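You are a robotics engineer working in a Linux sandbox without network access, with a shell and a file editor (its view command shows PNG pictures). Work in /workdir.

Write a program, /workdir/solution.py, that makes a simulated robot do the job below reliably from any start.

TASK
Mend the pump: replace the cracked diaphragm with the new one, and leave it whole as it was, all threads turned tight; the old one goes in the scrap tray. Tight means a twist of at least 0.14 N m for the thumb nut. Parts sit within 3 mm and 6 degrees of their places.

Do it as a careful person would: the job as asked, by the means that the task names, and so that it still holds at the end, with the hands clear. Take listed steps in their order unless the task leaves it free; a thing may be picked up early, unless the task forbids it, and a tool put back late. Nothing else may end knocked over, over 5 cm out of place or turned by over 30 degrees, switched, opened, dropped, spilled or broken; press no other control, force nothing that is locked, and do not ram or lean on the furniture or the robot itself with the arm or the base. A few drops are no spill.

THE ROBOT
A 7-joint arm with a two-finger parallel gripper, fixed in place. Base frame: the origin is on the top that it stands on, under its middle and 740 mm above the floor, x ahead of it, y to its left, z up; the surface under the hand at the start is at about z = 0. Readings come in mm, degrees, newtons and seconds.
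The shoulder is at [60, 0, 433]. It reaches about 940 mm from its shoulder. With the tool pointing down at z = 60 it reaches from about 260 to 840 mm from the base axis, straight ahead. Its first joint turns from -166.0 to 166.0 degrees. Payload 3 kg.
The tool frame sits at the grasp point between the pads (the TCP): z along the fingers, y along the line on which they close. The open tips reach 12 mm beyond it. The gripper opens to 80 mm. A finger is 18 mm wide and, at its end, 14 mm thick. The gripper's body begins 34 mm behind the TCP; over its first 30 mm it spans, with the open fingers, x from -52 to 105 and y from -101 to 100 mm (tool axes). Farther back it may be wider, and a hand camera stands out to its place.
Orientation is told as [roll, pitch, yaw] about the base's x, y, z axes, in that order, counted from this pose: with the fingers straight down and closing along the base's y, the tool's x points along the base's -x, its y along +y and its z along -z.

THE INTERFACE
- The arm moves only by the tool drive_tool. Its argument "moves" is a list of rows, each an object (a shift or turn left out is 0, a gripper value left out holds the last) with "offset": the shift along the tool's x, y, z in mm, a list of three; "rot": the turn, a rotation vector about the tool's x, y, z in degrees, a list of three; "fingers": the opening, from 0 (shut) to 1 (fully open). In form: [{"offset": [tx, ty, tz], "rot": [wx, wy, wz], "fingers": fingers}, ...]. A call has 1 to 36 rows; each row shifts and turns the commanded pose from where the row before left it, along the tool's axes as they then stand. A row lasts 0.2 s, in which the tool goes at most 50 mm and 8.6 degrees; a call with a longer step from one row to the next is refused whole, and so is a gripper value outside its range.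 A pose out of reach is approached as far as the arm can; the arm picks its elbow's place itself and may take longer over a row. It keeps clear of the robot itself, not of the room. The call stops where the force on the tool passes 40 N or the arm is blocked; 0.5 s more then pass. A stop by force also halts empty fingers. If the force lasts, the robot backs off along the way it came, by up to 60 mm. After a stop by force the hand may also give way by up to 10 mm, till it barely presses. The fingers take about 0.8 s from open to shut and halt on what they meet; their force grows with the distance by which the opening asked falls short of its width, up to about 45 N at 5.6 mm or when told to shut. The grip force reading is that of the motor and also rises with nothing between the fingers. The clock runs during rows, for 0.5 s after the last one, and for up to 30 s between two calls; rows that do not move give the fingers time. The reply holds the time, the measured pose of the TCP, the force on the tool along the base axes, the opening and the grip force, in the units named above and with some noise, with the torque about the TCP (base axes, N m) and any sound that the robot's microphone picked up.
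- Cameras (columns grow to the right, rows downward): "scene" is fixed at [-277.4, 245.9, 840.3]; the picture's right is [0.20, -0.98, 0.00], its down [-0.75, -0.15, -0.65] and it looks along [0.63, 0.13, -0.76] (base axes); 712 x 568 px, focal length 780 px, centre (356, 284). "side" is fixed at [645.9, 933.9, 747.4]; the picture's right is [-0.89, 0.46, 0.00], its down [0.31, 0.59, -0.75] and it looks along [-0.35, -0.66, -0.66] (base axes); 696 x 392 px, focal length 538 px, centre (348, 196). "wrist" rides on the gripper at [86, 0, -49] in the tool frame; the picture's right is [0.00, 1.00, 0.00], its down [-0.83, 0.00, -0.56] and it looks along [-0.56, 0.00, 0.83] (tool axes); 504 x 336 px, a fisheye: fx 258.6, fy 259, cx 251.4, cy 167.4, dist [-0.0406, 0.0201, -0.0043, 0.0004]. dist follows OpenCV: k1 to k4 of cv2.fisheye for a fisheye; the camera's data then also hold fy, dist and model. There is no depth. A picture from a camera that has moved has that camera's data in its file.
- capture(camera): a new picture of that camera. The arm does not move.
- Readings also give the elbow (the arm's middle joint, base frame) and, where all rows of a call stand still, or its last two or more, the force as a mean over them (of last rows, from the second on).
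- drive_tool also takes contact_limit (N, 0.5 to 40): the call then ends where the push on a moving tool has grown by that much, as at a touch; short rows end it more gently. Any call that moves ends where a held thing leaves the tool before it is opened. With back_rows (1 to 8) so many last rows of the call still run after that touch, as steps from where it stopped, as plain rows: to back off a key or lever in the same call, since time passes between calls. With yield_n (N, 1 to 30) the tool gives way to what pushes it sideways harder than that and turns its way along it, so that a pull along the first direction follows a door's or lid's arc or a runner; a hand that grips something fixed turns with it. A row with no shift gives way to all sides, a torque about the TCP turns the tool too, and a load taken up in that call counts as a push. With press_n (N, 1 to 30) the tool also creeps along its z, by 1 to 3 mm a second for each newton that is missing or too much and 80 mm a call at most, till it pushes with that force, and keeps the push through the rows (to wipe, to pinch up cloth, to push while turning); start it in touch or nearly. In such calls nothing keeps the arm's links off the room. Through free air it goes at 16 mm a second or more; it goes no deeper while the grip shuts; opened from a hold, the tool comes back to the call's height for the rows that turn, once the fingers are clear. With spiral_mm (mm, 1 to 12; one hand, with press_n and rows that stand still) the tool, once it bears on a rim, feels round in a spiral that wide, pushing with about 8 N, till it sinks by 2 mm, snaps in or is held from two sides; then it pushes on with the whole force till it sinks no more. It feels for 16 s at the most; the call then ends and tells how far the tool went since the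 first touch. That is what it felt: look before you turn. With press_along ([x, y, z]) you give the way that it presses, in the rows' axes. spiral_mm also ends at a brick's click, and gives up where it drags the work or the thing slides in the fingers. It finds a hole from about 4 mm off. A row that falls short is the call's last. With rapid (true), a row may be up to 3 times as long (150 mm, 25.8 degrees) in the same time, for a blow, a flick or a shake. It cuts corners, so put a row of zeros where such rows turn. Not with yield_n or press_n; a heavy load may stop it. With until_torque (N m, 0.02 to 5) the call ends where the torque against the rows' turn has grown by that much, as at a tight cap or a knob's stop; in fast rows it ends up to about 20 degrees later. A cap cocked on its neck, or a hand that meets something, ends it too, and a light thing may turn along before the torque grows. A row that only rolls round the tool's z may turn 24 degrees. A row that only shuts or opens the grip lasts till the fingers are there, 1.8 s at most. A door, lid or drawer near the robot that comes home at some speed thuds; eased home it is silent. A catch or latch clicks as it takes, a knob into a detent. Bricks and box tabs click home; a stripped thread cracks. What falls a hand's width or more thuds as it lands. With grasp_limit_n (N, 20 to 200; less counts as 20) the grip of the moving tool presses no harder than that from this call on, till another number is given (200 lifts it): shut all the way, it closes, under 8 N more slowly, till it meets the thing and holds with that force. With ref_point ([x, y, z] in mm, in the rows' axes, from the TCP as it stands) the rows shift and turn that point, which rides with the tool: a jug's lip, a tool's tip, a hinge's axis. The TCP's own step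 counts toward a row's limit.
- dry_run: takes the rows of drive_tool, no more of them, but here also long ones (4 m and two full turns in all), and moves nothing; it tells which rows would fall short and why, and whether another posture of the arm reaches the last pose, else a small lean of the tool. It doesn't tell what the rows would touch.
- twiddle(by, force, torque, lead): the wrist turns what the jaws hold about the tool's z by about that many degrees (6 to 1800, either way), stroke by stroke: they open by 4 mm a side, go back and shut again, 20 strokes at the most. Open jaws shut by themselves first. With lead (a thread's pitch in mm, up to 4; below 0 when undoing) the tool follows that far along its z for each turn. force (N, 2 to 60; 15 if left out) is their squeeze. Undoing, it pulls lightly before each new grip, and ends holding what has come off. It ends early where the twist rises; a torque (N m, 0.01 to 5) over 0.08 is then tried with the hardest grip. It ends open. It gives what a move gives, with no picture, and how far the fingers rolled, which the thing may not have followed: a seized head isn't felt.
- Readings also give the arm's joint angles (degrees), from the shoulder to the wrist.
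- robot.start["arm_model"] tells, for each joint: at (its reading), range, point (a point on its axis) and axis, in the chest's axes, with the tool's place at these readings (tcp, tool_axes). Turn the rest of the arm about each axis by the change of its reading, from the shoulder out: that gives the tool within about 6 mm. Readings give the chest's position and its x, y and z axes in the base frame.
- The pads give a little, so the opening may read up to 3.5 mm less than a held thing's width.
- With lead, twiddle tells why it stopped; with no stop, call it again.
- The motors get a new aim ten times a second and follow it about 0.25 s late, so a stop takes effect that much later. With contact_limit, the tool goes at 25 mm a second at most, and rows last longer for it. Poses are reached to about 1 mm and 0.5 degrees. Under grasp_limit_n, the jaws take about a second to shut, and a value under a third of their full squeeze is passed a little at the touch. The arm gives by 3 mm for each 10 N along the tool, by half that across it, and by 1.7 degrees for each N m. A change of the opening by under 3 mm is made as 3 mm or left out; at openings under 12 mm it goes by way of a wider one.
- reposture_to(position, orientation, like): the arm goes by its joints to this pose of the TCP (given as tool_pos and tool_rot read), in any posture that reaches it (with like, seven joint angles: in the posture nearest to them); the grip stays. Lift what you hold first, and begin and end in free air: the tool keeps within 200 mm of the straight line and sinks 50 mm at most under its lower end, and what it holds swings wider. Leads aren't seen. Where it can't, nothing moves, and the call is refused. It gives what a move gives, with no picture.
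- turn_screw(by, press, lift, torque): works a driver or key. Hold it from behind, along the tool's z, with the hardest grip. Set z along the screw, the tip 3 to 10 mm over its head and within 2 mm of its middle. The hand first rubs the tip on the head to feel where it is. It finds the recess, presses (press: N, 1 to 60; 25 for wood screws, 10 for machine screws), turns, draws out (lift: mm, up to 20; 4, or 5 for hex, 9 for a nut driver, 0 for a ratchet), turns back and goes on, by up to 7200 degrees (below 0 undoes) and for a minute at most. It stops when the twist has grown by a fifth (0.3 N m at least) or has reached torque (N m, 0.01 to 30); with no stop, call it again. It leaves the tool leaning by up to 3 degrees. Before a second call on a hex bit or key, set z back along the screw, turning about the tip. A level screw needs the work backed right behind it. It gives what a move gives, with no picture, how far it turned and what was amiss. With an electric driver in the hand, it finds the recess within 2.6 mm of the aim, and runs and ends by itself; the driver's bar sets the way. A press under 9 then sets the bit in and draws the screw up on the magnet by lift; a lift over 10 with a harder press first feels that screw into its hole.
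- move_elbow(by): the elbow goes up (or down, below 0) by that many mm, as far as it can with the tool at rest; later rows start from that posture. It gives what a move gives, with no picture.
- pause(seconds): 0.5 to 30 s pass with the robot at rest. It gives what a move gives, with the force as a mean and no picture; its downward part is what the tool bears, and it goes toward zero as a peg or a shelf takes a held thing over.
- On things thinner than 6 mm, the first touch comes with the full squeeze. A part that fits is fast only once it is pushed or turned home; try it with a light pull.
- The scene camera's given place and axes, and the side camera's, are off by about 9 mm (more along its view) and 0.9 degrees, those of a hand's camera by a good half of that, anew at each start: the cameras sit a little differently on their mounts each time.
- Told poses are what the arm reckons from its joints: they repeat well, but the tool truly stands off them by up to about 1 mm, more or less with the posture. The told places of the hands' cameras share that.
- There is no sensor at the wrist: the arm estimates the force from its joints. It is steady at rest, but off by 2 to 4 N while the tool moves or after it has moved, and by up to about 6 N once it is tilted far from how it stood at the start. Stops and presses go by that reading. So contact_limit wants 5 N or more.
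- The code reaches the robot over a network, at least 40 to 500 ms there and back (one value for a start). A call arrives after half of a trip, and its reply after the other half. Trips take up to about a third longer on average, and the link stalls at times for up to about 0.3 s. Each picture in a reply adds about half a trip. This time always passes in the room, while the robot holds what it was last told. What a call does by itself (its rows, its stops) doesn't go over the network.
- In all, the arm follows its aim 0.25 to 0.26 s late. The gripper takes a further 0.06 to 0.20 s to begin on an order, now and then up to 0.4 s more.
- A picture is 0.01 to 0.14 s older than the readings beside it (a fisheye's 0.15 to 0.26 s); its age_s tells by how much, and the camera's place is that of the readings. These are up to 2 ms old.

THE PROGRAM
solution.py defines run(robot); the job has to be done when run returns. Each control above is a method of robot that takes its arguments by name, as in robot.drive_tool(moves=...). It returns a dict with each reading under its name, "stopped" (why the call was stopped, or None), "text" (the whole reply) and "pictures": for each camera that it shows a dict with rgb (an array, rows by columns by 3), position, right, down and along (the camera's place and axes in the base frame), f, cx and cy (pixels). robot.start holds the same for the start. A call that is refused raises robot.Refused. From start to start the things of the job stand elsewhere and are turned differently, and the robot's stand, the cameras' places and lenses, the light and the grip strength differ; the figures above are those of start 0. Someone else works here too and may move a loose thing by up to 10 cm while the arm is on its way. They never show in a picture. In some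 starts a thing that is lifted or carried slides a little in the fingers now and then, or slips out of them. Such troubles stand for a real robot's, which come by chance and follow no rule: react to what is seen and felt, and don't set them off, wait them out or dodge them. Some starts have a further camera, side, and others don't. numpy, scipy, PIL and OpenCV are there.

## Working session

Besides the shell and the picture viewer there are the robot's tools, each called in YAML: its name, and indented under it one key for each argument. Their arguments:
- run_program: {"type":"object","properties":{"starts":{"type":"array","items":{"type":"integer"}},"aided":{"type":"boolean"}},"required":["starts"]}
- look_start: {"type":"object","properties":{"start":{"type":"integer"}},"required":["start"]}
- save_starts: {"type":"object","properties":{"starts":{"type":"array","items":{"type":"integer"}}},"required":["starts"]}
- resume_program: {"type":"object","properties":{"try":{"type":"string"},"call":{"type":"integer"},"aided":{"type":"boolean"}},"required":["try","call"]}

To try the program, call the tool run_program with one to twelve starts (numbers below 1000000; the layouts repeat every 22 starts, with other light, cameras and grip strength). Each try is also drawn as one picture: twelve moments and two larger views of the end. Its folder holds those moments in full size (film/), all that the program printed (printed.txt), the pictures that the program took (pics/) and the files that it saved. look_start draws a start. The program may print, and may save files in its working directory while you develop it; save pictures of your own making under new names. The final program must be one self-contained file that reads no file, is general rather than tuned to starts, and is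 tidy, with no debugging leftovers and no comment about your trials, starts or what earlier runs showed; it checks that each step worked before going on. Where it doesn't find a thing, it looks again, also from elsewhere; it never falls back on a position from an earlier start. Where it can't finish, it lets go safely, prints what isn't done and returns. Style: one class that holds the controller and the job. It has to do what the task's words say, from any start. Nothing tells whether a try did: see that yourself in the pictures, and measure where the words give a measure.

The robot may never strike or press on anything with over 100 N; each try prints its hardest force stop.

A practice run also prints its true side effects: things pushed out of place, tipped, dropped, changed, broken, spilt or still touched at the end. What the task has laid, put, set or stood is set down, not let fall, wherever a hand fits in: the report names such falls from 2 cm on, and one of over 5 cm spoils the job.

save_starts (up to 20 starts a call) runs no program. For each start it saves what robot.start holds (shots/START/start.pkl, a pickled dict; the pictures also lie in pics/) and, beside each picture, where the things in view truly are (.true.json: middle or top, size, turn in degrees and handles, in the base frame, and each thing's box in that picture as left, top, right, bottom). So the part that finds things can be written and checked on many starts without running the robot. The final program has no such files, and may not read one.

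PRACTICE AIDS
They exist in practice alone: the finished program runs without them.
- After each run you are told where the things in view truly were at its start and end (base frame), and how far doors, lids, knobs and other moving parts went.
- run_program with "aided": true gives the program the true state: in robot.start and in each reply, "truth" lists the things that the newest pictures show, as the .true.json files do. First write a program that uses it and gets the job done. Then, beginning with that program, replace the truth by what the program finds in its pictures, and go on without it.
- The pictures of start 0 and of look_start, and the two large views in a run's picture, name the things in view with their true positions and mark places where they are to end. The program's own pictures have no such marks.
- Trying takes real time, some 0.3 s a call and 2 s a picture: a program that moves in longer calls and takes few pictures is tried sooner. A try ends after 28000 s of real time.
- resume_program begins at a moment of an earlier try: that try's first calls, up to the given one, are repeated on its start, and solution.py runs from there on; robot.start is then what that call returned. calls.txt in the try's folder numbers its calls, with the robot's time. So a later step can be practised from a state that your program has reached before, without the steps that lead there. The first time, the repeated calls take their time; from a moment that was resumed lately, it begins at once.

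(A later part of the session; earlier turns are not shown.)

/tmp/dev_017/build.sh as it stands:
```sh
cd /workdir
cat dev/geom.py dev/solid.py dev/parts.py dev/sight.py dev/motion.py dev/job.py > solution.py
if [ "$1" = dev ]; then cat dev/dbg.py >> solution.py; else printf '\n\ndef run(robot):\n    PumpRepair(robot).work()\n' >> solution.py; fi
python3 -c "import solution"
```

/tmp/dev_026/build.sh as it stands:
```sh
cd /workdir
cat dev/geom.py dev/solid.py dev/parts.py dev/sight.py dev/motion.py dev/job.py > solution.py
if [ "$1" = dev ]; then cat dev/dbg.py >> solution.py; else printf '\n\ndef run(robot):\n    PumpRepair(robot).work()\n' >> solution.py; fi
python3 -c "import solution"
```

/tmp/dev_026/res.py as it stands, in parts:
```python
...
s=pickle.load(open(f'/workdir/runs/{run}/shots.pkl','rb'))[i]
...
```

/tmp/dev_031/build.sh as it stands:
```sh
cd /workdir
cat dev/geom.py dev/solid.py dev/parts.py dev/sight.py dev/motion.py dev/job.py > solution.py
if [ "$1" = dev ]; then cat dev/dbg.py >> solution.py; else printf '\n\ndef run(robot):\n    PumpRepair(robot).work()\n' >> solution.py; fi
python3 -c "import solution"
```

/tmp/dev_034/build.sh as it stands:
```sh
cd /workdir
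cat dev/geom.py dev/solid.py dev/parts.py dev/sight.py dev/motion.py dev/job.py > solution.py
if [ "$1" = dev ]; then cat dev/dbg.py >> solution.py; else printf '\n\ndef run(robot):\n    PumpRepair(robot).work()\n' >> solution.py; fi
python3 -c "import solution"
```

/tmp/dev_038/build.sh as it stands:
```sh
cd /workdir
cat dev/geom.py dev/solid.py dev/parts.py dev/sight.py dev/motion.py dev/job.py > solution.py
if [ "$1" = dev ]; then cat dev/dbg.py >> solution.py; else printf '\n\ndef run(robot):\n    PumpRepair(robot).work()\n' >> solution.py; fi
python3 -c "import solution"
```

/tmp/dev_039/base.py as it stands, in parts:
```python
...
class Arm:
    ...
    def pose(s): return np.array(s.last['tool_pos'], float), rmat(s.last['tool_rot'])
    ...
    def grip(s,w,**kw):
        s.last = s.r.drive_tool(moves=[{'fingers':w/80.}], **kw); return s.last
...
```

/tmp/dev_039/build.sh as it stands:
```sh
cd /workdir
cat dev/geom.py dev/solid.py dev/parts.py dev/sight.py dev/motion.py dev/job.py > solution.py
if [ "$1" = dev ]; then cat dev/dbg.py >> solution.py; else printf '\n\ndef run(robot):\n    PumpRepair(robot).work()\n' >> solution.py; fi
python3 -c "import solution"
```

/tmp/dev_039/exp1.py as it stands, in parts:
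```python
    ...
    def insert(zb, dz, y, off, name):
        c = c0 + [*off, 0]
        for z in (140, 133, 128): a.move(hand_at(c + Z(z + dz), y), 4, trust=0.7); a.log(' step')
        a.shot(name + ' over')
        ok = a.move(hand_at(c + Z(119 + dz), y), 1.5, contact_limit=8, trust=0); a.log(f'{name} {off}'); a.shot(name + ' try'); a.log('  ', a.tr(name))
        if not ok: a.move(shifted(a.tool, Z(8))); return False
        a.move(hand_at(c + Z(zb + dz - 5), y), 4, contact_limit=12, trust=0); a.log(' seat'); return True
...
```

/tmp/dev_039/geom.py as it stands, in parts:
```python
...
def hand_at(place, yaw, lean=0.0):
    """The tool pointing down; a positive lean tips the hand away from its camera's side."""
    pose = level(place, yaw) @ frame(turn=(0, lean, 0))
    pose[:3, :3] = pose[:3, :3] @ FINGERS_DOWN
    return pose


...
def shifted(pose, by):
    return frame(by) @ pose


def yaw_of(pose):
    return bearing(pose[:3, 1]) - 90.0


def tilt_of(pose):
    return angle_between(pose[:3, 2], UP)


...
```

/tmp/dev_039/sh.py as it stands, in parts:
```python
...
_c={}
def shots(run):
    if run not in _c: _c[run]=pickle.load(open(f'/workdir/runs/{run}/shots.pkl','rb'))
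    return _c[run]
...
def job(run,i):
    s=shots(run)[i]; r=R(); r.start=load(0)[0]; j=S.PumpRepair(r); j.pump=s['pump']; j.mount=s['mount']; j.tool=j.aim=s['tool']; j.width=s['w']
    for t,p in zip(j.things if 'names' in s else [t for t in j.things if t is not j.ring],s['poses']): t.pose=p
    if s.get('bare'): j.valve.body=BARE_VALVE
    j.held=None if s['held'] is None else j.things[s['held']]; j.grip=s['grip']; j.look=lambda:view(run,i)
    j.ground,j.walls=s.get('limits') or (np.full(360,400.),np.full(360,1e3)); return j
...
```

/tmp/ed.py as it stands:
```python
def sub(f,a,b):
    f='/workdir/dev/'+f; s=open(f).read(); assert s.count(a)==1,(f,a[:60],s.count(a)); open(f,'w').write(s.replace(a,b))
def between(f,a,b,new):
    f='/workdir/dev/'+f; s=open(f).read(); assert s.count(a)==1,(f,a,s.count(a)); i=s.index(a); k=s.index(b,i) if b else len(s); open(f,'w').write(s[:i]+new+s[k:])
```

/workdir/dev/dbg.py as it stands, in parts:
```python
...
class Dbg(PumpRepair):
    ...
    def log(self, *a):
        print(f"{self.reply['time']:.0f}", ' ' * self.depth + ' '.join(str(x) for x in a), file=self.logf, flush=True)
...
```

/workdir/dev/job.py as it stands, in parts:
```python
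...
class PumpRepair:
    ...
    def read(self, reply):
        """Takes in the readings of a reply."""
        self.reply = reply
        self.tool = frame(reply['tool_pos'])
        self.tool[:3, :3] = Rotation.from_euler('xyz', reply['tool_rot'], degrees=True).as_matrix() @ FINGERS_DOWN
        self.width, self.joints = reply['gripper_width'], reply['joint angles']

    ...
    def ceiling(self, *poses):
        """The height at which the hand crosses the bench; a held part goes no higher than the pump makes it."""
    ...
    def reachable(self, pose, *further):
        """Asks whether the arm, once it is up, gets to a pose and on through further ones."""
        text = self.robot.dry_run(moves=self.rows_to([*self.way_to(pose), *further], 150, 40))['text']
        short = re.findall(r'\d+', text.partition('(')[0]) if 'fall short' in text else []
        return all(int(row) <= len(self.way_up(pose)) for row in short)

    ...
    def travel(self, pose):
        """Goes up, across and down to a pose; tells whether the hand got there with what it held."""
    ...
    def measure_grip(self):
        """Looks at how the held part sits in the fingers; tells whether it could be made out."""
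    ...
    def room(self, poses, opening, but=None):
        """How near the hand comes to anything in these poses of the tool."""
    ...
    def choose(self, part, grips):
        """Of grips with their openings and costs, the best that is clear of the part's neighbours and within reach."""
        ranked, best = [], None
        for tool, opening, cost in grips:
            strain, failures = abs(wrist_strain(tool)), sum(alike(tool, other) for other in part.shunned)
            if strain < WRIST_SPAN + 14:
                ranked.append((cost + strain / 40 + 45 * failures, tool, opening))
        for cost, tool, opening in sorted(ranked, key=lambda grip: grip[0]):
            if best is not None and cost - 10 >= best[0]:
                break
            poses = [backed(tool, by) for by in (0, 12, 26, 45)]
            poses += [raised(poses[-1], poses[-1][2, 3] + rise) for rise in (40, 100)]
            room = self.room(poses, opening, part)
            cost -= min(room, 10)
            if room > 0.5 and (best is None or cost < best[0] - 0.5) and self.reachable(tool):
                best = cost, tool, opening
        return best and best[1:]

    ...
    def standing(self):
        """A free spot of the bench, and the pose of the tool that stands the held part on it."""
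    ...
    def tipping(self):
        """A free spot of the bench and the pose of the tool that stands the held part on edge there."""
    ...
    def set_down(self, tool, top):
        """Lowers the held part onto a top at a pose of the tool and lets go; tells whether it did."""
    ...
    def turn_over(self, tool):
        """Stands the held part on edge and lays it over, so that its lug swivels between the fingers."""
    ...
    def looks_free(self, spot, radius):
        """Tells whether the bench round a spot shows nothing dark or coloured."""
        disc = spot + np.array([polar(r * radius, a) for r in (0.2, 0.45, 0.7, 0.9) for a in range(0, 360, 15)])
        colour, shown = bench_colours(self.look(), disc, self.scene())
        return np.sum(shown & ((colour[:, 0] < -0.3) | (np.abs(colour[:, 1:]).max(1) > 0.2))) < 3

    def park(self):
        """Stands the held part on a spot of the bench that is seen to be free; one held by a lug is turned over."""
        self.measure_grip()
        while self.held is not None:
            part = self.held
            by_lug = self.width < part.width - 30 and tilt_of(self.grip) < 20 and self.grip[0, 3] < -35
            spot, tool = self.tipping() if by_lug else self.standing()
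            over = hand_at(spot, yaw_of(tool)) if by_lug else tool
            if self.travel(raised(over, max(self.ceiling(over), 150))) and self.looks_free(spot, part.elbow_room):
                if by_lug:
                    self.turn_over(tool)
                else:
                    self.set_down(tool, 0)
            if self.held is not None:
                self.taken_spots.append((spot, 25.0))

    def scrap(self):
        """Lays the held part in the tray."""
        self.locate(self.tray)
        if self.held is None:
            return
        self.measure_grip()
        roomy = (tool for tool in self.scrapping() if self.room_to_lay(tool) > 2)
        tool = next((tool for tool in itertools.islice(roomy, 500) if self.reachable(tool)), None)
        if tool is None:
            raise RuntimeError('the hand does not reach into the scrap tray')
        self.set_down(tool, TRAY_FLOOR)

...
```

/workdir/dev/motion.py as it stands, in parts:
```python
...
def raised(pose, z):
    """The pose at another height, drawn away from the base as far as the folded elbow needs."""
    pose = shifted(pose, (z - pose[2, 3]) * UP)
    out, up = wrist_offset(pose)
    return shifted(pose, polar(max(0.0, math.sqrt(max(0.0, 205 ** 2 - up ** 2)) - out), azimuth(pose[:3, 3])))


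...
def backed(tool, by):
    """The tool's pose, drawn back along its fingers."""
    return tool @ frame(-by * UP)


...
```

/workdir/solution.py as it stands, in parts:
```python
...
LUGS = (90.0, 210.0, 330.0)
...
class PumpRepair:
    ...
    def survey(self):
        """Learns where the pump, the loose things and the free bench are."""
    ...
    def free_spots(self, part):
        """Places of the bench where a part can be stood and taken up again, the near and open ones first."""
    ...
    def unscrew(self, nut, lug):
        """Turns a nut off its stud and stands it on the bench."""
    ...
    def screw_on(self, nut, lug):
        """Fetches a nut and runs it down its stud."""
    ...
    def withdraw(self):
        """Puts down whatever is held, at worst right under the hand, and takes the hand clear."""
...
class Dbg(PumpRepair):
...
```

```bash
cd /workdir; cat > /tmp/e91.py <<'E'
import sys; sys.path.insert(0,'/tmp')
from ed import *
between('job.py',"    def park(self):","    def scrap(self):",'''    def park(self):
        """Stands the held part on a spot of the bench that is seen to be free; one held by a lug is turned over."""
        reserved = len(self.taken_spots)
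        while self.held is not None:
            self.measure_grip()
            part = self.held
            by_lug = self.width < part.width - 30 and tilt_of(self.grip) < 20 and self.grip[0, 3] < -35
            spot, tool = self.tipping() if by_lug else self.standing()
            over = hand_at(spot, yaw_of(tool))
            if self.travel(raised(over, max(self.ceiling(over), 150))) and self.looks_free(spot, part.elbow_room):
                if by_lug:
                    self.turn_over(tool)
                else:
                    self.set_down(tool, 0)
            self.taken_spots.append((spot, 25.0))
        del self.taken_spots[reserved:]

''')
sub('job.py',"""            if room > 0.5 and (best is None or cost < best[0] - 0.5) and self.reachable(tool):
""","""            clear = room > 0.5 and self.room([tool], opening - 7, part) > -0.5
            if clear and (best is None or cost < best[0] - 0.5) and self.reachable(tool):
""")
E
python3 /tmp/e91.py; sh dev/build.sh dev; cat dev/res.py; cat > /tmp/t84.py <<'E'
import sys,glob,re; sys.path.insert(0,'/workdir/dev')
from sh import *
import collections
res=collections.defaultdict(list)
for r in sorted(glob.glob('/workdir/runs/0[235][0-9]_start*/log.txt')):
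    run=r.split('/')[-2]
    if run[:3] not in ('052','034','038','032','029','030','031'): continue
    try: S_=shots(run)
    except Exception: continue
    L=open(r).read().splitlines()
    for l in L:
        m=re.match(r'(\d+)\s+best_grip= (\w+) \(([-\d.]+),([-\d.]+),([-\d.]+) y([-\d.]+) t([\d.]+)v\) (\d+)',l)
        if not m: continue
        t=int(m[1]); p=np.array([float(m[k]) for k in (3,4,5)])
        c=[i for i,s in enumerate(S_) if t<int(s['tag'][:-1])<t+20 and math.dist(backed(s['tool'],-45)[:3,3],p)<4]
        if not c: continue
        j=job(run,c[0]); tool=shifted(backed(j.tool,-45),p-backed(j.tool,-45)[:3,3])
        part=min((x for x in j.parts if x.pose is not None and x.name.startswith(m[2])),key=lambda x:math.dist(x.pose[:3,3],p))
        a=j.room([tool],int(m[8]),part); b=j.room([tool],int(m[8])-7,part); res[m[2]].append(b)
        if b<0.3: print(run,l.strip()[:90],round(a,1),round(b,1))
    _=__import__('sh')._c.clear()
for k,v in res.items(): print(k,len(v),np.percentile(v,[0,5,50]))
E
python3 /tmp/t84.py
```

```text
"""res.py 'python body' RUN:SHOT ... -> appends a resume harness to solution.py; the state is chosen by the robot's time"""
import sys,pickle,textwrap
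body=sys.argv[1]; L=lambda x: None if x is None else x.round(4).tolist(); sts=[]
for a in sys.argv[2:]:
    run,i=a.split(':'); s=pickle.load(open(f'/workdir/runs/{run}/shots.pkl','rb'))[int(i)]
    sts.append(dict(t=float(s['tag'][:-1]),pump=L(s['pump']),mount=L(s['mount']),poses=[L(p) for p in s['poses']],limits=[L(x) for x in s['limits']],bare=s.get('bare')))
open('/workdir/solution.py','a').write(f'''
_STS = {sts!r}
def _work(self):
    _ST = min(_STS, key=lambda s: abs(s['t'] - self.reply['time']))
    A = lambda x: None if x is None else np.array(x)
    self.pump, self.mount = A(_ST['pump']), A(_ST['mount']); self.ground, self.walls = map(A, _ST['limits'])
    for t, p in zip(self.things, _ST['poses']): t.pose = A(p)
    if _ST['bare']: self.valve.body = BARE_VALVE
    try:
{textwrap.indent(body,"        ")}
    except RuntimeError as e: print(e)
    self.withdraw()
Dbg.work = _work
''')
034_start83 665   best_grip= seal (449.0,469.9,12.7 y24.0 t0.0v) 20 -0.7 -0.7
052_start880064 631   best_grip= thumb (78.8,712.9,16.1 y-173.6 t24.0v) 36 0.3 -1.9
valve 99 [0.88 2.32 5.01]
seal 17 [-0.69  2.72  3.65]
pump 103 [1.82 4.01 4.41]
cracked 51 [1.88 2.23 2.65]
new 52 [2.49 3.37 5.11]
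thumb 163 [-1.95  4.2  16.82]
```

```bash
cd /workdir; cat > /tmp/nutstress.py <<'E'

CLUMSY = 0.4
def _work(self):
    try:
        self.survey()
        for part in (self.head, self.valve):
            self.taken_spots += [(spot, part.elbow_room) for spot in self.free_spots(part)[:1]]
        pairs = list(zip(self.nuts, LUGS))[:2]
        for nut, lug in pairs: self.unscrew(nut, lug)
        self.taken_spots.clear()
        self.drops = min(self.drops, 2)
        for nut, lug in pairs: self.screw_on(nut, lug)
        print('OK')
    except self.troubles as e: print('Stopped', e)
    self.withdraw()
Dbg.work = _work
E
sh dev/build.sh dev; cat /tmp/nutstress.py >> solution.py; python3 -c "import solution"
```

```text
(no output)
```

run_program:
  starts: [176,178,179,180,181,184,185,186,190,191,193,196]
  aided: true

```text
start 176: the program ran to its end; ended at 407 s after 149 calls; force stops 0; side effects: none; picture: runs/053_start176/film.png
truly, at the start (base frame, mm): new diaphragm middle [294.0, 318.0, 6.0], turned -97.0 degrees; valve plate middle [406.0, 371.0, 100.0], turned -135.0 degrees; seal ring middle [400.0, 378.0, 107.0], turned -135.0 degrees; pump head middle [406.0, 371.0, 121.0], turned -135.0 degrees; thumb nut middle [428.0, 350.0, 131.0], turned -135.0 degrees; thumb nut middle [410.0, 417.0, 131.0], turned -135.0 degrees; thumb nut middle [361.0, 368.0, 131.0], turned -135.0 degrees; cracked diaphragm middle [406.0, 371.0, 86.0], turned -135.0 degrees; scrap top [223.0, 131.0, 4.0], turned -132.0 degrees; leaflet middle [609.0, 254.0, 133.0], turned -137.0 degrees; scrap tray middle [223.0, 131.0, 14.0], turned -132.0 degrees
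truly, at the end (base frame, mm): new diaphragm middle [294.0, 318.0, 6.0], turned -97.0 degrees; valve plate middle [406.0, 371.0, 100.0], turned -135.0 degrees; seal ring middle [400.0, 378.0, 107.0], turned -135.0 degrees; pump head middle [406.0, 371.0, 121.0], turned -135.0 degrees; thumb nut middle [428.0, 350.0, 131.0], turned 87.0 degrees; thumb nut middle [410.0, 417.0, 131.0], turned 67.0 degrees; thumb nut middle [361.0, 368.0, 131.0], turned -135.0 degrees; cracked diaphragm middle [406.0, 371.0, 86.0], turned -135.0 degrees; scrap top [223.0, 131.0, 4.0], turned -132.0 degrees; leaflet middle [609.0, 254.0, 133.0], turned -137.0 degrees; scrap tray middle [223.0, 131.0, 14.0], turned -132.0 degrees
OK

start 178: the program ran to its end; ended at 432 s after 188 calls; force stops 0; side effects: none; picture: runs/053_start178/film.png
truly, at the start (base frame, mm): new diaphragm middle [699.0, 495.0, 6.0], turned 20.0 degrees; valve plate middle [477.0, 301.0, 100.0], turned -135.0 degrees; seal ring middle [470.0, 307.0, 107.0], turned -135.0 degrees; pump head middle [477.0, 301.0, 121.0], turned -135.0 degrees; thumb nut middle [499.0, 279.0, 131.0], turned -135.0 degrees; thumb nut middle [481.0, 346.0, 131.0], turned -135.0 degrees; thumb nut middle [432.0, 297.0, 131.0], turned -135.0 degrees; cracked diaphragm middle [477.0, 301.0, 86.0], turned -135.0 degrees; scrap top [293.0, 60.0, 4.0], turned -132.0 degrees; leaflet middle [625.0, 107.0, 133.0], turned -133.0 degrees
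truly, at the end (base frame, mm): new diaphragm middle [699.0, 495.0, 6.0], turned 20.0 degrees; valve plate middle [477.0, 301.0, 100.0], turned -135.0 degrees; seal ring middle [470.0, 307.0, 107.0], turned -135.0 degrees; pump head middle [477.0, 301.0, 121.0], turned -135.0 degrees; thumb nut middle [499.0, 279.0, 131.0], turned 90.0 degrees; thumb nut middle [481.0, 346.0, 131.0], turned 110.0 degrees; thumb nut middle [432.0, 297.0, 131.0], turned -135.0 degrees; cracked diaphragm middle [477.0, 301.0, 86.0], turned -135.0 degrees; scrap top [293.0, 60.0, 4.0], turned -132.0 degrees; leaflet middle [625.0, 107.0, 133.0], turned -133.0 degrees; scrap tray middle [293.0, 60.0, 14.0], turned -132.0 degrees
The thumb nut slipped from the fingers.
The thumb nut slipped from the fingers.
The thumb nut slipped from the fingers.
The thumb nut slipped from the fingers.
OK

start 179: the program ran to its end; ended at 632 s after 322 calls; force stops 0; side effects: none; picture: runs/053_start179/film.png
truly, at the start (base frame, mm): new diaphragm middle [366.0, 209.0, 6.0], turned 28.0 degrees; valve plate middle [477.0, 301.0, 100.0], turned -135.0 degrees; seal ring middle [470.0, 307.0, 107.0], turned -135.0 degrees; pump head middle [477.0, 301.0, 121.0], turned -135.0 degrees; thumb nut middle [499.0, 279.0, 131.0], turned -135.0 degrees; thumb nut middle [481.0, 346.0, 131.0], turned -135.0 degrees; thumb nut middle [432.0, 297.0, 131.0], turned -135.0 degrees; cracked diaphragm middle [477.0, 301.0, 86.0], turned -135.0 degrees; scrap top [293.0, 60.0, 4.0], turned -132.0 degrees
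truly, at the end (base frame, mm): new diaphragm middle [366.0, 209.0, 6.0], turned 28.0 degrees; valve plate middle [477.0, 301.0, 100.0], turned -135.0 degrees; seal ring middle [470.0, 307.0, 107.0], turned -135.0 degrees; pump head middle [477.0, 301.0, 121.0], turned -135.0 degrees; thumb nut middle [499.0, 279.0, 131.0], turned 168.0 degrees; thumb nut middle [481.0, 346.0, 131.0], turned -37.0 degrees; thumb nut middle [432.0, 297.0, 131.0], turned -135.0 degrees; cracked diaphragm middle [477.0, 301.0, 86.0], turned -135.0 degrees; scrap top [293.0, 60.0, 4.0], turned -132.0 degrees; leaflet middle [704.0, 138.0, 133.0], turned -143.0 degrees; scrap tray middle [293.0, 60.0, 14.0], turned -132.0 degrees
The thumb nut slipped from the fingers.
The thumb nut slipped from the fingers.
The thumb nut slipped from the fingers.
The thumb nut slipped from the fingers.
OK

start 180: the program ran to its end; ended at 229 s after 96 calls; force stops 0; side effects: none; picture: runs/053_start180/film.png
truly, at the start (base frame, mm): new diaphragm middle [271.0, 24.0, 6.0], turned 52.0 degrees; valve plate middle [301.0, 265.0, 100.0], turned 45.0 degrees; seal ring middle [308.0, 258.0, 107.0], turned 45.0 degrees; pump head middle [301.0, 265.0, 121.0], turned 45.0 degrees; thumb nut middle [279.0, 286.0, 131.0], turned 45.0 degrees; thumb nut middle [297.0, 220.0, 131.0], turned 45.0 degrees; thumb nut middle [346.0, 269.0, 131.0], turned 45.0 degrees; cracked diaphragm middle [301.0, 265.0, 86.0], turned 45.0 degrees; scrap top [484.0, 506.0, 4.0], turned 48.0 degrees; leaflet middle [175.0, 505.0, 133.0], turned 55.0 degrees
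truly, at the end (base frame, mm): new diaphragm middle [271.0, 24.0, 6.0], turned 52.0 degrees; valve plate middle [301.0, 265.0, 100.0], turned 45.0 degrees; seal ring middle [308.0, 258.0, 107.0], turned 45.0 degrees; pump head middle [301.0, 265.0, 121.0], turned 45.0 degrees; thumb nut middle [199.0, 349.0, 13.0], turned 88.0 degrees; thumb nut middle [539.0, 381.0, 13.0], turned 149.0 degrees; thumb nut middle [346.0, 269.0, 131.0], turned 45.0 degrees; cracked diaphragm middle [301.0, 265.0, 86.0], turned 45.0 degrees; scrap top [484.0, 506.0, 4.0], turned 48.0 degrees; leaflet middle [175.0, 505.0, 133.0], turned 55.0 degrees
The thumb nut slipped from the fingers.
The thumb nut slipped from the fingers.
Stopped the thumb nut lies where the hand cannot take it

start 181: the program ran to its end; ended at 650 s after 299 calls; force stops 0; side effects: none; picture: runs/053_start181/film.png
truly, at the start (base frame, mm): new diaphragm middle [264.0, 51.0, 6.0], turned 179.0 degrees; valve plate middle [500.0, 25.0, 100.0], turned 0.0 degrees; pump head middle [500.0, 25.0, 121.0], turned 0.0 degrees; thumb nut middle [500.0, 55.0, 131.0], turned 0.0 degrees; thumb nut middle [465.0, -5.0, 131.0], turned 0.0 degrees; thumb nut middle [535.0, -5.0, 131.0], turned 0.0 degrees; cracked diaphragm middle [500.0, 25.0, 86.0], turned 0.0 degrees; scrap top [800.0, 65.0, 4.0], turned 3.0 degrees; leaflet middle [458.0, 295.0, 133.0], turned -9.0 degrees
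truly, at the end (base frame, mm): new diaphragm middle [264.0, 51.0, 6.0], turned 179.0 degrees; valve plate middle [500.0, 25.0, 100.0], turned 0.0 degrees; pump head middle [500.0, 25.0, 121.0], turned 0.0 degrees; thumb nut middle [500.0, 55.0, 131.0], turned -155.0 degrees; thumb nut middle [465.0, -5.0, 131.0], turned -61.0 degrees; thumb nut middle [535.0, -5.0, 131.0], turned 0.0 degrees; cracked diaphragm middle [500.0, 25.0, 86.0], turned 0.0 degrees; scrap top [800.0, 65.0, 4.0], turned 3.0 degrees; leaflet middle [458.0, 295.0, 133.0], turned -9.0 degrees; scrap tray middle [800.0, 65.0, 14.0], turned 3.0 degrees
The thumb nut slipped from the fingers.
The thumb nut slipped from the fingers.
The thumb nut slipped from the fingers.
The thumb nut slipped from the fingers.
The thumb nut slipped from the fingers.
OK

start 184: the program ran to its end; ended at 456 s after 293 calls; force stops 0; side effects: dp nut0 on the floor; dp nut0 was dropped, not set down; picture: runs/053_start184/film.png
truly, at the start (base frame, mm): new diaphragm middle [394.0, 364.0, 6.0], turned 79.0 degrees; valve plate middle [336.0, 442.0, 100.0], turned -135.0 degrees; pump head middle [336.0, 442.0, 121.0], turned -135.0 degrees; thumb nut middle [357.0, 421.0, 131.0], turned -135.0 degrees; thumb nut middle [339.0, 488.0, 131.0], turned -135.0 degrees; thumb nut middle [290.0, 439.0, 131.0], turned -135.0 degrees; cracked diaphragm middle [336.0, 442.0, 86.0], turned -135.0 degrees; scrap top [152.0, 202.0, 4.0], turned -132.0 degrees
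truly, at the end (base frame, mm): new diaphragm middle [394.0, 364.0, 6.0], turned 79.0 degrees; valve plate middle [336.0, 442.0, 100.0], turned -135.0 degrees; seal ring middle [329.0, 449.0, 107.0], turned -135.0 degrees; pump head middle [336.0, 442.0, 121.0], turned -135.0 degrees; thumb nut middle [-442.0, 782.0, -727.0], turned 132.0 degrees; thumb nut middle [383.0, 575.0, 13.0], turned -1.0 degrees; thumb nut middle [290.0, 439.0, 131.0], turned -135.0 degrees; cracked diaphragm middle [336.0, 442.0, 86.0], turned -135.0 degrees; scrap top [152.0, 202.0, 4.0], turned -132.0 degrees; scrap tray middle [152.0, 202.0, 14.0], turned -132.0 degrees
The thumb nut slipped from the fingers.
The thumb nut slipped from the fingers.
The thumb nut slipped from the fingers.
The thumb nut slipped from the fingers.
The thumb nut slipped from the fingers.
The thumb nut slipped from the fingers.
The thumb nut slipped from the fingers.
Stopped the thumb nut is not to be found

start 185: the program ran to its end; ended at 565 s after 279 calls; force stops 3, the hardest at 44 N; side effects: dp nut1 on the floor; dp nut1 was dropped, not set down; dp nut0 was dropped, not set down; picture: runs/053_start185/film.png
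truly, at the start (base frame, mm): new diaphragm middle [263.0, -61.0, 6.0], turned -20.0 degrees; valve plate middle [500.0, 25.0, 100.0], turned 0.0 degrees; pump head middle [500.0, 25.0, 121.0], turned 0.0 degrees; thumb nut middle [500.0, 55.0, 131.0], turned 0.0 degrees; thumb nut middle [465.0, -5.0, 131.0], turned 0.0 degrees; thumb nut middle [535.0, -5.0, 131.0], turned 0.0 degrees; cracked diaphragm middle [500.0, 25.0, 86.0], turned 0.0 degrees; scrap top [800.0, 65.0, 4.0], turned 3.0 degrees
truly, at the end (base frame, mm): new diaphragm middle [263.0, -61.0, 6.0], turned -20.0 degrees; valve plate middle [499.0, 25.0, 100.0], turned 1.0 degrees; pump head middle [500.0, 25.0, 121.0], turned 0.0 degrees; thumb nut middle [500.0, 55.0, 131.0], turned 36.0 degrees; thumb nut middle [555.0, -608.0, -730.0], turned -153.0 degrees; thumb nut middle [535.0, -5.0, 131.0], turned 0.0 degrees; cracked diaphragm middle [499.0, 25.0, 86.0], turned 1.0 degrees; scrap top [800.0, 65.0, 4.0], turned 3.0 degrees; scrap tray middle [800.0, 65.0, 14.0], turned 3.0 degrees
The thumb nut slipped from the fingers.
The thumb nut slipped from the fingers.
The thumb nut slipped from the fingers.
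The thumb nut slipped from the fingers.
The thumb nut slipped from the fingers.
The thumb nut slipped from the fingers.
Stopped the thumb nut is not to be found

start 186: the program ran to its end; ended at 635 s after 330 calls; force stops 0; side effects: none; picture: runs/053_start186/film.png
truly, at the start (base frame, mm): new diaphragm middle [603.0, 481.0, 6.0], turned -31.0 degrees; valve plate middle [477.0, 301.0, 100.0], turned -135.0 degrees; pump head middle [477.0, 301.0, 121.0], turned -135.0 degrees; thumb nut middle [499.0, 279.0, 131.0], turned -135.0 degrees; thumb nut middle [481.0, 346.0, 131.0], turned -135.0 degrees; thumb nut middle [432.0, 297.0, 131.0], turned -135.0 degrees; cracked diaphragm middle [477.0, 301.0, 86.0], turned -135.0 degrees; scrap top [293.0, 60.0, 4.0], turned -132.0 degrees
truly, at the end (base frame, mm): new diaphragm middle [603.0, 481.0, 6.0], turned -31.0 degrees; valve plate middle [477.0, 300.0, 100.0], turned -135.0 degrees; pump head middle [477.0, 301.0, 121.0], turned -135.0 degrees; thumb nut middle [499.0, 279.0, 131.0], turned 122.0 degrees; thumb nut middle [481.0, 346.0, 131.0], turned -21.0 degrees; thumb nut middle [432.0, 297.0, 131.0], turned -135.0 degrees; cracked diaphragm middle [477.0, 300.0, 86.0], turned -135.0 degrees; scrap top [293.0, 60.0, 4.0], turned -132.0 degrees; leaflet middle [558.0, 59.0, 133.0], turned -137.0 degrees; scrap tray middle [293.0, 60.0, 14.0], turned -132.0 degrees
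The thumb nut slipped from the fingers.
The thumb nut slipped from the fingers.
The thumb nut slipped from the fingers.
The thumb nut slipped from the fingers.
The thumb nut slipped from the fingers.
The thumb nut slipped from the fingers.
OK

start 190: the program ran to its end; ended at 522 s after 250 calls; force stops 0; side effects: none; picture: runs/053_start190/film.png
truly, at the start (base frame, mm): new diaphragm middle [517.0, 205.0, 6.0], turned 17.0 degrees; valve plate middle [477.0, 301.0, 100.0], turned -135.0 degrees; seal ring middle [470.0, 307.0, 107.0], turned -135.0 degrees; pump head middle [477.0, 301.0, 121.0], turned -135.0 degrees; thumb nut middle [499.0, 279.0, 131.0], turned -135.0 degrees; thumb nut middle [481.0, 346.0, 131.0], turned -135.0 degrees; thumb nut middle [432.0, 297.0, 131.0], turned -135.0 degrees; cracked diaphragm middle [477.0, 301.0, 86.0], turned -135.0 degrees; scrap top [293.0, 60.0, 4.0], turned -132.0 degrees; leaflet middle [633.0, 45.0, 133.0], turned -138.0 degrees; scrap tray middle [293.0, 60.0, 14.0], turned -132.0 degrees; filter carton middle [382.0, -318.0, 45.0], turned -139.0 degrees
truly, at the end (base frame, mm): new diaphragm middle [517.0, 205.0, 6.0], turned 17.0 degrees; valve plate middle [477.0, 301.0, 100.0], turned -135.0 degrees; pump head middle [477.0, 301.0, 121.0], turned -135.0 degrees; thumb nut middle [499.0, 279.0, 131.0], turned 149.0 degrees; thumb nut middle [481.0, 346.0, 131.0], turned 87.0 degrees; thumb nut middle [432.0, 297.0, 131.0], turned -135.0 degrees; cracked diaphragm middle [477.0, 301.0, 86.0], turned -135.0 degrees; scrap top [293.0, 60.0, 4.0], turned -132.0 degrees; leaflet middle [633.0, 45.0, 133.0], turned -138.0 degrees; scrap tray middle [293.0, 60.0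, 14.0], turned -132.0 degrees
The thumb nut slipped from the fingers.
The thumb nut slipped from the fingers.
The thumb nut slipped from the fingers.
OK

start 191: the program ran to its end; ended at 433 s after 231 calls; force stops 0; side effects: dp nut0 on the floor; picture: runs/053_start191/film.png
truly, at the start (base frame, mm): new diaphragm middle [663.0, 486.0, 6.0], turned 79.0 degrees; valve plate middle [477.0, 301.0, 100.0], turned -135.0 degrees; seal ring middle [470.0, 307.0, 107.0], turned -135.0 degrees; pump head middle [477.0, 301.0, 121.0], turned -135.0 degrees; thumb nut middle [499.0, 279.0, 131.0], turned -135.0 degrees; thumb nut middle [481.0, 346.0, 131.0], turned -135.0 degrees; thumb nut middle [432.0, 297.0, 131.0], turned -135.0 degrees; cracked diaphragm middle [477.0, 301.0, 86.0], turned -135.0 degrees; scrap top [293.0, 60.0, 4.0], turned -132.0 degrees; leaflet middle [697.0, 115.0, 133.0], turned -124.0 degrees; scrap tray middle [293.0, 60.0, 14.0], turned -132.0 degrees
truly, at the end (base frame, mm): new diaphragm middle [663.0, 486.0, 6.0], turned 79.0 degrees; valve plate middle [477.0, 301.0, 100.0], turned -135.0 degrees; seal ring middle [470.0, 307.0, 107.0], turned -135.0 degrees; pump head middle [477.0, 301.0, 121.0], turned -135.0 degrees; thumb nut middle [1186.0, 486.0, -727.0], turned -163.0 degrees; thumb nut middle [454.0, 143.0, 13.0], turned -41.0 degrees; thumb nut middle [432.0, 297.0, 131.0], turned -135.0 degrees; cracked diaphragm middle [477.0, 301.0, 86.0], turned -135.0 degrees; scrap top [293.0, 60.0, 4.0], turned -132.0 degrees; scrap tray middle [293.0, 60.0, 14.0], turned -132.0 degrees; leaflet middle [697.0, 115.0, 133.0], turned -124.0 degrees
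The thumb nut slipped from the fingers.
The thumb nut slipped from the fingers.
The thumb nut slipped from the fingers.
The thumb nut slipped from the fingers.
The thumb nut slipped from the fingers.
The thumb nut slipped from the fingers.
Stopped the thumb nut is not to be found

start 193: the program ran to its end; ended at 583 s after 231 calls; force stops 1, the hardest at 40 N; side effects: none; picture: runs/053_start193/film.png
truly, at the start (base frame, mm): new diaphragm middle [454.0, 484.0, 6.0], turned 134.0 degrees; valve plate middle [406.0, 371.0, 100.0], turned -135.0 degrees; seal ring middle [400.0, 378.0, 107.0], turned -135.0 degrees; pump head middle [406.0, 371.0, 121.0], turned -135.0 degrees; thumb nut middle [428.0, 350.0, 131.0], turned -135.0 degrees; thumb nut middle [410.0, 417.0, 131.0], turned -135.0 degrees; thumb nut middle [361.0, 368.0, 131.0], turned -135.0 degrees; cracked diaphragm middle [406.0, 371.0, 86.0], turned -135.0 degrees; scrap top [223.0, 131.0, 4.0], turned -132.0 degrees; leaflet middle [612.0, 201.0, 133.0], turned -126.0 degrees; filter carton middle [311.0, -248.0, 45.0], turned -139.0 degrees; scrap tray middle [223.0, 131.0, 14.0], turned -132.0 degrees
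truly, at the end (base frame, mm): new diaphragm middle [454.0, 484.0, 6.0], turned 134.0 degrees; valve plate middle [407.0, 372.0, 100.0], turned -135.0 degrees; seal ring middle [400.0, 378.0, 107.0], turned -135.0 degrees; pump head middle [407.0, 372.0, 121.0], turned -135.0 degrees; thumb nut middle [428.0, 350.0, 131.0], turned 137.0 degrees; thumb nut middle [410.0, 417.0, 131.0], turned 46.0 degrees; thumb nut middle [361.0, 368.0, 131.0], turned -135.0 degrees; cracked diaphragm middle [407.0, 372.0, 86.0], turned -135.0 degrees; scrap top [223.0, 131.0, 4.0], turned -132.0 degrees; leaflet middle [613.0, 201.0, 133.0], turned -126.0 degrees; scrap tray middle [223.0, 131.0, 14.0], turned -132.0 degrees
The thumb nut slipped from the fingers.
The thumb nut slipped from the fingers.
The thumb nut slipped from the fingers.
OK

start 196: the program ran to its end; ended at 378 s after 138 calls; force stops 0; side effects: none; picture: runs/053_start196/film.png
truly, at the start (base frame, mm): new diaphragm middle [12.0, 347.0, 6.0], turned 13.0 degrees; valve plate middle [75.0, 500.0, 100.0], turned 90.0 degrees; seal ring middle [85.0, 500.0, 107.0], turned 90.0 degrees; pump head middle [75.0, 500.0, 121.0], turned 90.0 degrees; thumb nut middle [45.0, 500.0, 131.0], turned 90.0 degrees; thumb nut middle [105.0, 465.0, 131.0], turned 90.0 degrees; thumb nut middle [105.0, 535.0, 131.0], turned 90.0 degrees; cracked diaphragm middle [75.0, 500.0, 86.0], turned 90.0 degrees; scrap top [35.0, 800.0, 4.0], turned 93.0 degrees; leaflet middle [-222.0, 478.0, 133.0], turned 97.0 degrees
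truly, at the end (base frame, mm): new diaphragm middle [12.0, 347.0, 6.0], turned 13.0 degrees; valve plate middle [75.0, 500.0, 100.0], turned 90.0 degrees; seal ring middle [85.0, 500.0, 107.0], turned 90.0 degrees; pump head middle [75.0, 500.0, 121.0], turned 90.0 degrees; thumb nut middle [45.0, 500.0, 131.0], turned -54.0 degrees; thumb nut middle [105.0, 465.0, 131.0], turned -62.0 degrees; thumb nut middle [105.0, 535.0, 131.0], turned 90.0 degrees; cracked diaphragm middle [75.0, 500.0, 86.0], turned 90.0 degrees; scrap top [35.0, 800.0, 4.0], turned 93.0 degrees; leaflet middle [-222.0, 478.0, 133.0], turned 97.0 degrees; scrap tray middle [35.0, 800.0, 14.0], turned 93.0 degrees
The thumb nut slipped from the fingers.
The thumb nut slipped from the fingers.
OK
```

```bash
cd /workdir; for r in runs/053*; do echo "== $r $(tail -1 $r/printed.txt)"; grep -E "CLUMSY|dropped= True|locate= thumb|best_grip|pick= False|set_down \(|measure_grip= False|passed|blocked|leant|SHORT| NO " $r/log.txt | sed 's/  */ /g; s/#[0-9]*//g; s/thumb //; s/nut //; s/best_grip=/G/; s/locate=/L/; s/set_down/D/; s/dropped= True/drop/; s/\.[0-9]//g' | cut -c1-70 | tr '\n' ';' | fold -w 4000; echo; done
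```

```text
== runs/053_start176 OK
104 D (192,286,25 y-249 t0v) 0;118 L  (193,286,0 y-250 t0);197 D (234,390,25 y-249 t0v) 0;211 L  (234,390,0 y-249 t0);216 L  (193,286,0 y-250 t0);216 G (193,286,26 y-255 t0v) 37 ;312 L  (235,390,0 y-249 t0);312 G (235,390,26 y-255 t0v) 36 ;
== runs/053_start178 OK
98 D (369,176,25 y74 t0v) 0;101 CLUMSY [368, 176, 58];103 drop ;106 L  (371,174,0 y75 t0);182 CLUMSY [466, 461, 177];183 drop ;186 L  (469,433,0 y-256 t0);190 L  (372,175,-0 y75 t0);190 G (372,175,26 y75 t0v) 37 ;203 drop ;206 L  (385,185,0 y-259 t0);206 G (385,185,26 y75 t0v) 37 ;230 CLUMSY [499, 279, 147];295 L  (468,433,0 y-256 t0);295 G (468,433,26 y60 t0v) 36 ;312 CLUMSY [473, 395, 178];312 drop ;318 L  (471,405,0 y-199 t0);318 G (470,406,25 y-225 t12v) 37 ;333 D (553,450,26 y87 t12v) 0;344 L  (554,451,0 y-247 t0);344 G (554,451,26 y90 t0v) 36 ;
== runs/053_start179 OK
102 CLUMSY [506, 438, 177];103 drop ;108 L  (504,406,0 y-252 t0);186 D (509,468,25 y-268 t0v) 0;197 L  (509,468,0 y-268 t0);201 L  (504,406,0 y-252 t0);201 G (505,407,25 y30 t12v) 36 ;222 D (589,423,25 y83 t11v) 0;233 L  (590,423,0 y-199 t0);233 G (590,423,26 y90 t0v) 36 ;321 L  (509,468,0 y-269 t0);321 G (509,468,26 y90 t0v) 37 ;327 pick= False w23;336 L  (576,547,5 y-32 t68);336 G (566,529,18 y60 t12v) 37 ;355 CLUMSY [587, 433, 175];356 drop ;360 L  (590,422,12 y31 t90);360 G (609,434,17 y-148 t12v) 36 ;382 D (592,419,24 y-231 t128) 0;398 L  (587,421,5 y-47 t68);398 G (603,407,17 y-221 t24v) 36 ;417 CLUMSY [607, 404, 169];418 drop ;421 L  (595,388,5 y-70 t68);421 G (597,410,17 y87 t145) 36 ;438 D (589,422,24 y83 t28v) 0;450 L  (590,423,0 y-49 t0);450 G (590,423,26 y90 t0v) 36 ;466 CLUMSY [480, 346, 167];467 drop ;477 L  (503,413,26 y-192 t0v);477 G (502,416,16 y-267 t135) 36 ;496 D (583,430,19 y-231 t26v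) 0;510 L  (595,413,5 y-216 t68);510 G (581,431,16 y-233 t135) 36 ;529 D (588,418,25 y83 t25v) 0;541 L  (589,421,0 y-237 t0);541 G (589,421,26 y90 t0v) 37 ;
== runs/053_start180 Stopped the thumb nut lies where the hand cannot take it
104 CLUMSY [409, 388, 178];105 drop ;108 L  (414,390,-0 y-266 t0);180 D (539,380,25 y83 t0v) 0;191 L  (539,381,0 y82 t0);193 L  (414,390,-0 y-266 t0);193 G (414,390,26 y90 t0v) 37 ;204 drop ;212 L  (199,348,26 y-184 t0v);212 G ;221 G ;
== runs/053_start181 OK
106 D (665,37,25 y48 t0v) 0;110 CLUMSY [665, 37, 57];112 drop ;115 L  (664,37,0 y48 t0);197 D (764,-60,24 y40 t0v) 0;201 CLUMSY [764, -59, 56];203 drop ;206 L  (765,-60,0 y40 t0);209 L  (664,37,0 y49 t0);209 G (664,37,26 y45 t0v) 37 ;225 CLUMSY [653, 38, 177];226 drop ;230 L  (665,39,0 y57 t0);230 G (665,39,26 y45 t0v) 36 ;326 L  (766,-60,0 y39 t0);326 G (766,-60,26 y45 t0v) 36 ;333 pick= False w23;347 L  (857,-79,5 y-98 t68);347 G (835,-77,17 y-6 t24v) 37 ;368 D (660,-35,25 y-92 t128) 0;372 CLUMSY [659, -34, 176];374 drop ;378 L  (640,-2,26 y-196 t0v);378 G (641,-4,16 y-250 t24v) 36 ;401 CLUMSY [645, -17, 172];403 drop ;406 L  (648,-16,26 y-180 t0v);406 G (648,-18,16 y-263 t24v) 36 ;428 D (651,-38,19 y41 t134) 0;444 L  (666,-23,5 y-269 t68);444 G (651,-35,18 y40 t0v) 36 ;464 D (660,-30,24 y-93 t128) 0;481 L  (672,-27,12 y-90 t90);481 G (672,-5,17 y-90 t12v) 36 ;501 D (660,-33,30 y-50 t124) 0;518 L  (665,-35,5 y-8 t68);518 G (652,-21,18 y-48 t0v) 36 ;537 D (659,-31,25 y-93 t128) 0;554 L  (661,-33,0 y-26 t0);554 G (661,-33,26 y45 t0v) 36 ;
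== runs/053_start184 Stopped the thumb nut is not to be found
103 CLUMSY [377, 502, 177];104 drop ;108 L  (396,489,5 y-173 t68);108 G (411,504,17 y-135 t24v) 37 ;129 CLUMSY [420, 520, 175];130 drop ;133 L  (407,497,5 y-144 t68);133 G (421,514,17 y-128 t24v) 36 ;154 CLUMSY [424, 541, 170];155 drop ;159 L  (403,488,5 y-175 t68);159 G (423,480,17 y-189 t24v) 38 ;178 D (400,599,25 y-215 t133) 0;182 CLUMSY [400, 599, 57];184 drop ;196 L  (537,694,12 y-113 t90);275 CLUMSY [396, 589, 177];276 drop ;280 L  (382,574,0 y-246 t0);287 L  (537,694,12 y-23 t90);287 G (528,673,16 y66 t24v) 37 ;295 pick= False w25;310 L  (610,646,5 y-99 t68);310 NO 20 (589,649,17 y-201 t24v) would fall short: row 1, 2, 3, 4, 5 ;310 G (591,644,17 y38 t24v) 43 ;335 pick= False w25;344 L  (611,645,5 y-99 t68);344 NO 60 (590,650,17 y-37 t24v) would fall short: row 6, 7, 8, 9, 10 ;344 G (590,643,16 y-142 t135) 43 ;377 CLUMSY [510, 573, 178];378 drop ;389 L  (353,698,5 y33 t68);389 G (367,681,17 y-231 t24v) 37 ;408 CLUMSY [388, 653, 175];409 drop ;
== runs/053_start185 Stopped the thumb nut is not to be found
100 CLUMSY [551, 47, 177];101 drop ;105 L  (537,59,26 y-128 t0v);105 G (541,61,25 y-158 t28v) 24 ;135 D (678,30,19 y-87 t132) 0;149 L  (681,25,12 y-84 t90);224 D (365,-82,25 y29 t0v) 0;227 CLUMSY [365, -82, 57];229 drop ;232 L  (396,-104,26 y-52 t0v);237 L  (681,25,12 y-83 t90);237 G (679,48,16 y-83 t24v) 37 ;256 D (659,-32,27 y-93 t124) 0;270 L  (659,-32,0 y-88 t0);270 G (659,-32,26 y45 t0v) 36 ;362 L  (396,-104,26 y-26 t0v);362 G (394,-105,16 y31 t24v) 37 ;382 D (651,-38,18 y42 t134) 0;386 CLUMSY [650, -38, 131];388 drop ;392 L  (669,-22,5 y-10 t68);392 G (687,-33,17 y-209 t24v) 36 ;417 drop ;427 L  (522,219,12 y76 t90);427 G (517,197,16 y-268 t24v) 38 ;445 D (656,-29,24 y-8 t132) 0;449 CLUMSY [656, -29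, 176];450 drop ;460 L  (412,203,5 y-200 t68);460 G (426,186,17 y-245 t24v) 38 ;469 ! [435, 170, 129] 115 w 38 q 21 -140 row 21: F passed its limit at;471 ! [434, 169, 129] 115 w 38 q 22 -140 row 6: F passed its limit at ;472 ! [435, 170, 124] 114 w 38 q 22 -137 row 6: F passed its limit at ;472 pick= False w25;476 L  (413,203,5 y-200 t68);476 G (425,187,18 y-260 t12v) 40 ;494 D (658,-33,25 y47 t139) 0;498 CLUMSY [658, -32, 137];499 drop ;
== runs/053_start186 OK
99 D (369,177,25 y74 t0v) 0;103 CLUMSY [369, 176, 58];105 drop ;111 L  (358,225,26 y-157 t0v);185 CLUMSY [425, 344, 178];186 drop ;198 L  (392,531,26 y-194 t0v);202 L  (358,225,26 y-181 t0v);202 G (358,223,16 y-252 t24v) 36 ;217 D (331,221,19 y-229 t132) 0;231 L  (320,236,5 y-209 t68);231 G (334,220,17 y-230 t24v) 36 ;248 CLUMSY [325, 230, 174];250 drop ;252 L  (322,264,12 y-233 t90);252 G (308,284,16 y-233 t135) 36 ;268 drop ;268 pick= False w23;276 L  (273,327,26 y-190 t0v);276 G (274,325,16 y-256 t24v) 36 ;293 D (332,220,19 y-228 t134) 0;298 CLUMSY [332, 220, 50];301 drop ;309 L  (242,333,26 y-200 t0v);309 G (243,331,16 y-251 t24v) 36 ;327 CLUMSY [259, 304, 172];328 drop ;332 L  (246,320,26 y-148 t0v);332 G (247,318,16 y-262 t24v) 36 ;351 D (331,221,20 y-228 t132) 0;366 L  (320,238,5 y-63 t68);366 G (334,222,17 y-228 t24v) 36 ;381 D (322,231,26 y-226 t127) 0;395 L  (329,229,-0 y-89 t0);395 G (329,229,26 y90 t0v) 37 ;484 L  (392,531,26 y-188 t0v);484 G (392,529,16 y-251 t24v) 37 ;503 D (331,221,19 y-229 t132) 0;517 L  (327,242,5 y-221 t68);517 G (336,222,17 y-245 t24v) 36 ;533 D (322,231,25 y-227 t130) 0;547 L  (328,229,0 y-178 t0);547 G (328,229,26 y90 t0v) 37 ;
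== runs/053_start190 OK
99 D (360,183,25 y76 t1v) 0;110 L  (360,183,0 y76 t0);183 D (638,395,25 y79 t0v) 0;194 L  (639,394,0 y79 t0);198 L  (360,183,0 y76 t0);198 G (360,183,26 y75 t0v) 37 ;215 CLUMSY [468, 258, 178];216 drop ;221 L  (447,244,6 y-196 t5);221 G (444,241,31 y57 t29v) 36 ;242 CLUMSY [505, 348, 177];243 drop ;253 L  (633,323,5 y25 t68);253 G (642,305,18 y-244 t0v) 37 ;269 CLUMSY [563, 444, 175];270 drop ;281 L  (518,417,12 y78 t90);281 G (519,404,16 y-11 t135) 38 ;302 D (575,443,15 y86 t6v) 0;314 L  (565,447,12 y-184 t90);314 G (588,445,16 y-184 t24v) 36 ;329 D (562,445,27 y-229 t126) 0;342 L  (562,443,0 y-238 t0);342 G (562,443,26 y90 t0v) 37 ;365 CLUMSY [500, 278, 147];430 L  (640,394,0 y79 t0);430 G (640,394,26 y75 t0v) 37 ;
== runs/053_start191 Stopped the thumb nut is not to be found
103 D (387,163,24 y71 t0v) 0;106 CLUMSY [387, 163, 56];108 drop ;112 L  (390,165,0 y71 t0);188 D (453,142,24 y64 t0v) 0;199 L  (454,142,0 y64 t0);201 L  (391,165,0 y71 t0);201 G (391,165,26 y75 t0v) 37 ;215 drop ;219 L  (423,199,0 y-242 t0);219 G (423,199,26 y75 t0v) 36 ;237 CLUMSY [471, 251, 178];238 drop ;242 L  (462,239,7 y-171 t4);242 G (460,236,32 y57 t29v) 37 ;253 ! [452, 224, 58] 58 w 37 q 27 -48 SHORT;255 pick= False w23;260 L  (462,239,7 y-171 t4);260 G (462,236,32 y-245 t29v) 37 ;281 CLUMSY [573, 438, 180];282 drop ;294 L  (523,362,12 y-186 t90);294 G (526,386,16 y83 t135) 37 ;313 D (569,440,25 y-229 t29v) 0;328 L  (571,438,0 y-139 t0);328 G (571,438,26 y90 t0v) 36 ;342 drop ;350 L  (438,445,26 y-187 t0v);350 G (438,449,16 y89 t135) 36 ;371 CLUMSY [548, 444, 174];372 drop ;
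== runs/053_start193 OK
108 D (519,557,24 y-264 t1v) 0;112 CLUMSY [520, 556, 57];114 drop ;118 L  (523,557,0 y-264 t0);197 CLUMSY [345, 331, 178];198 drop ;210 L  (436,161,5 y-6 t68);214 L  (523,557,0 y-264 t0);214 G (523,557,26 y90 t0v) 36 ;240 CLUMSY [427, 350, 148];249 CLUMSY [427, 350, 166];250 drop ;255 L  (427,350,122 y-157 t0);270 CLUMSY [427, 350, 145];343 L  (436,161,5 y-11 t68);343 G (436,146,18 y-33 t12v) 44 ;387 D (267,304,16 y-259 t9v) 0;403 L  (261,289,5 y78 t68);403 G (276,303,18 y40 t12v) 37 ;426 D (252,294,26 y-214 t28v) 0;442 L  (256,294,12 y-205 t90);442 G (234,304,16 y-205 t135) 36 ;464 D (257,291,26 y-214 t29v) 0;480 L  (260,290,0 y-162 t0);480 G (260,290,26 y-255 t0v) 37 ;571 ! [409, 416, 146] 120 w 23 q 42 -38 row 7: F passed its limit at 4;
== runs/053_start196 OK
98 D (34,657,25 y-222 t0v) 0;102 CLUMSY [34, 657, 57];104 drop ;106 L  (32,654,0 y-222 t0);182 D (212,392,25 y-246 t0v) 0;186 CLUMSY [212, 393, 57];188 drop ;190 L  (213,393,0 y-246 t0);194 L  (33,654,0 y-222 t0);194 G (33,654,26 y-225 t0v) 37 ;218 CLUMSY [45, 499, 147];285 L  (213,393,0 y-246 t0);285 G (213,393,26 y-240 t0v) 36 ;
```

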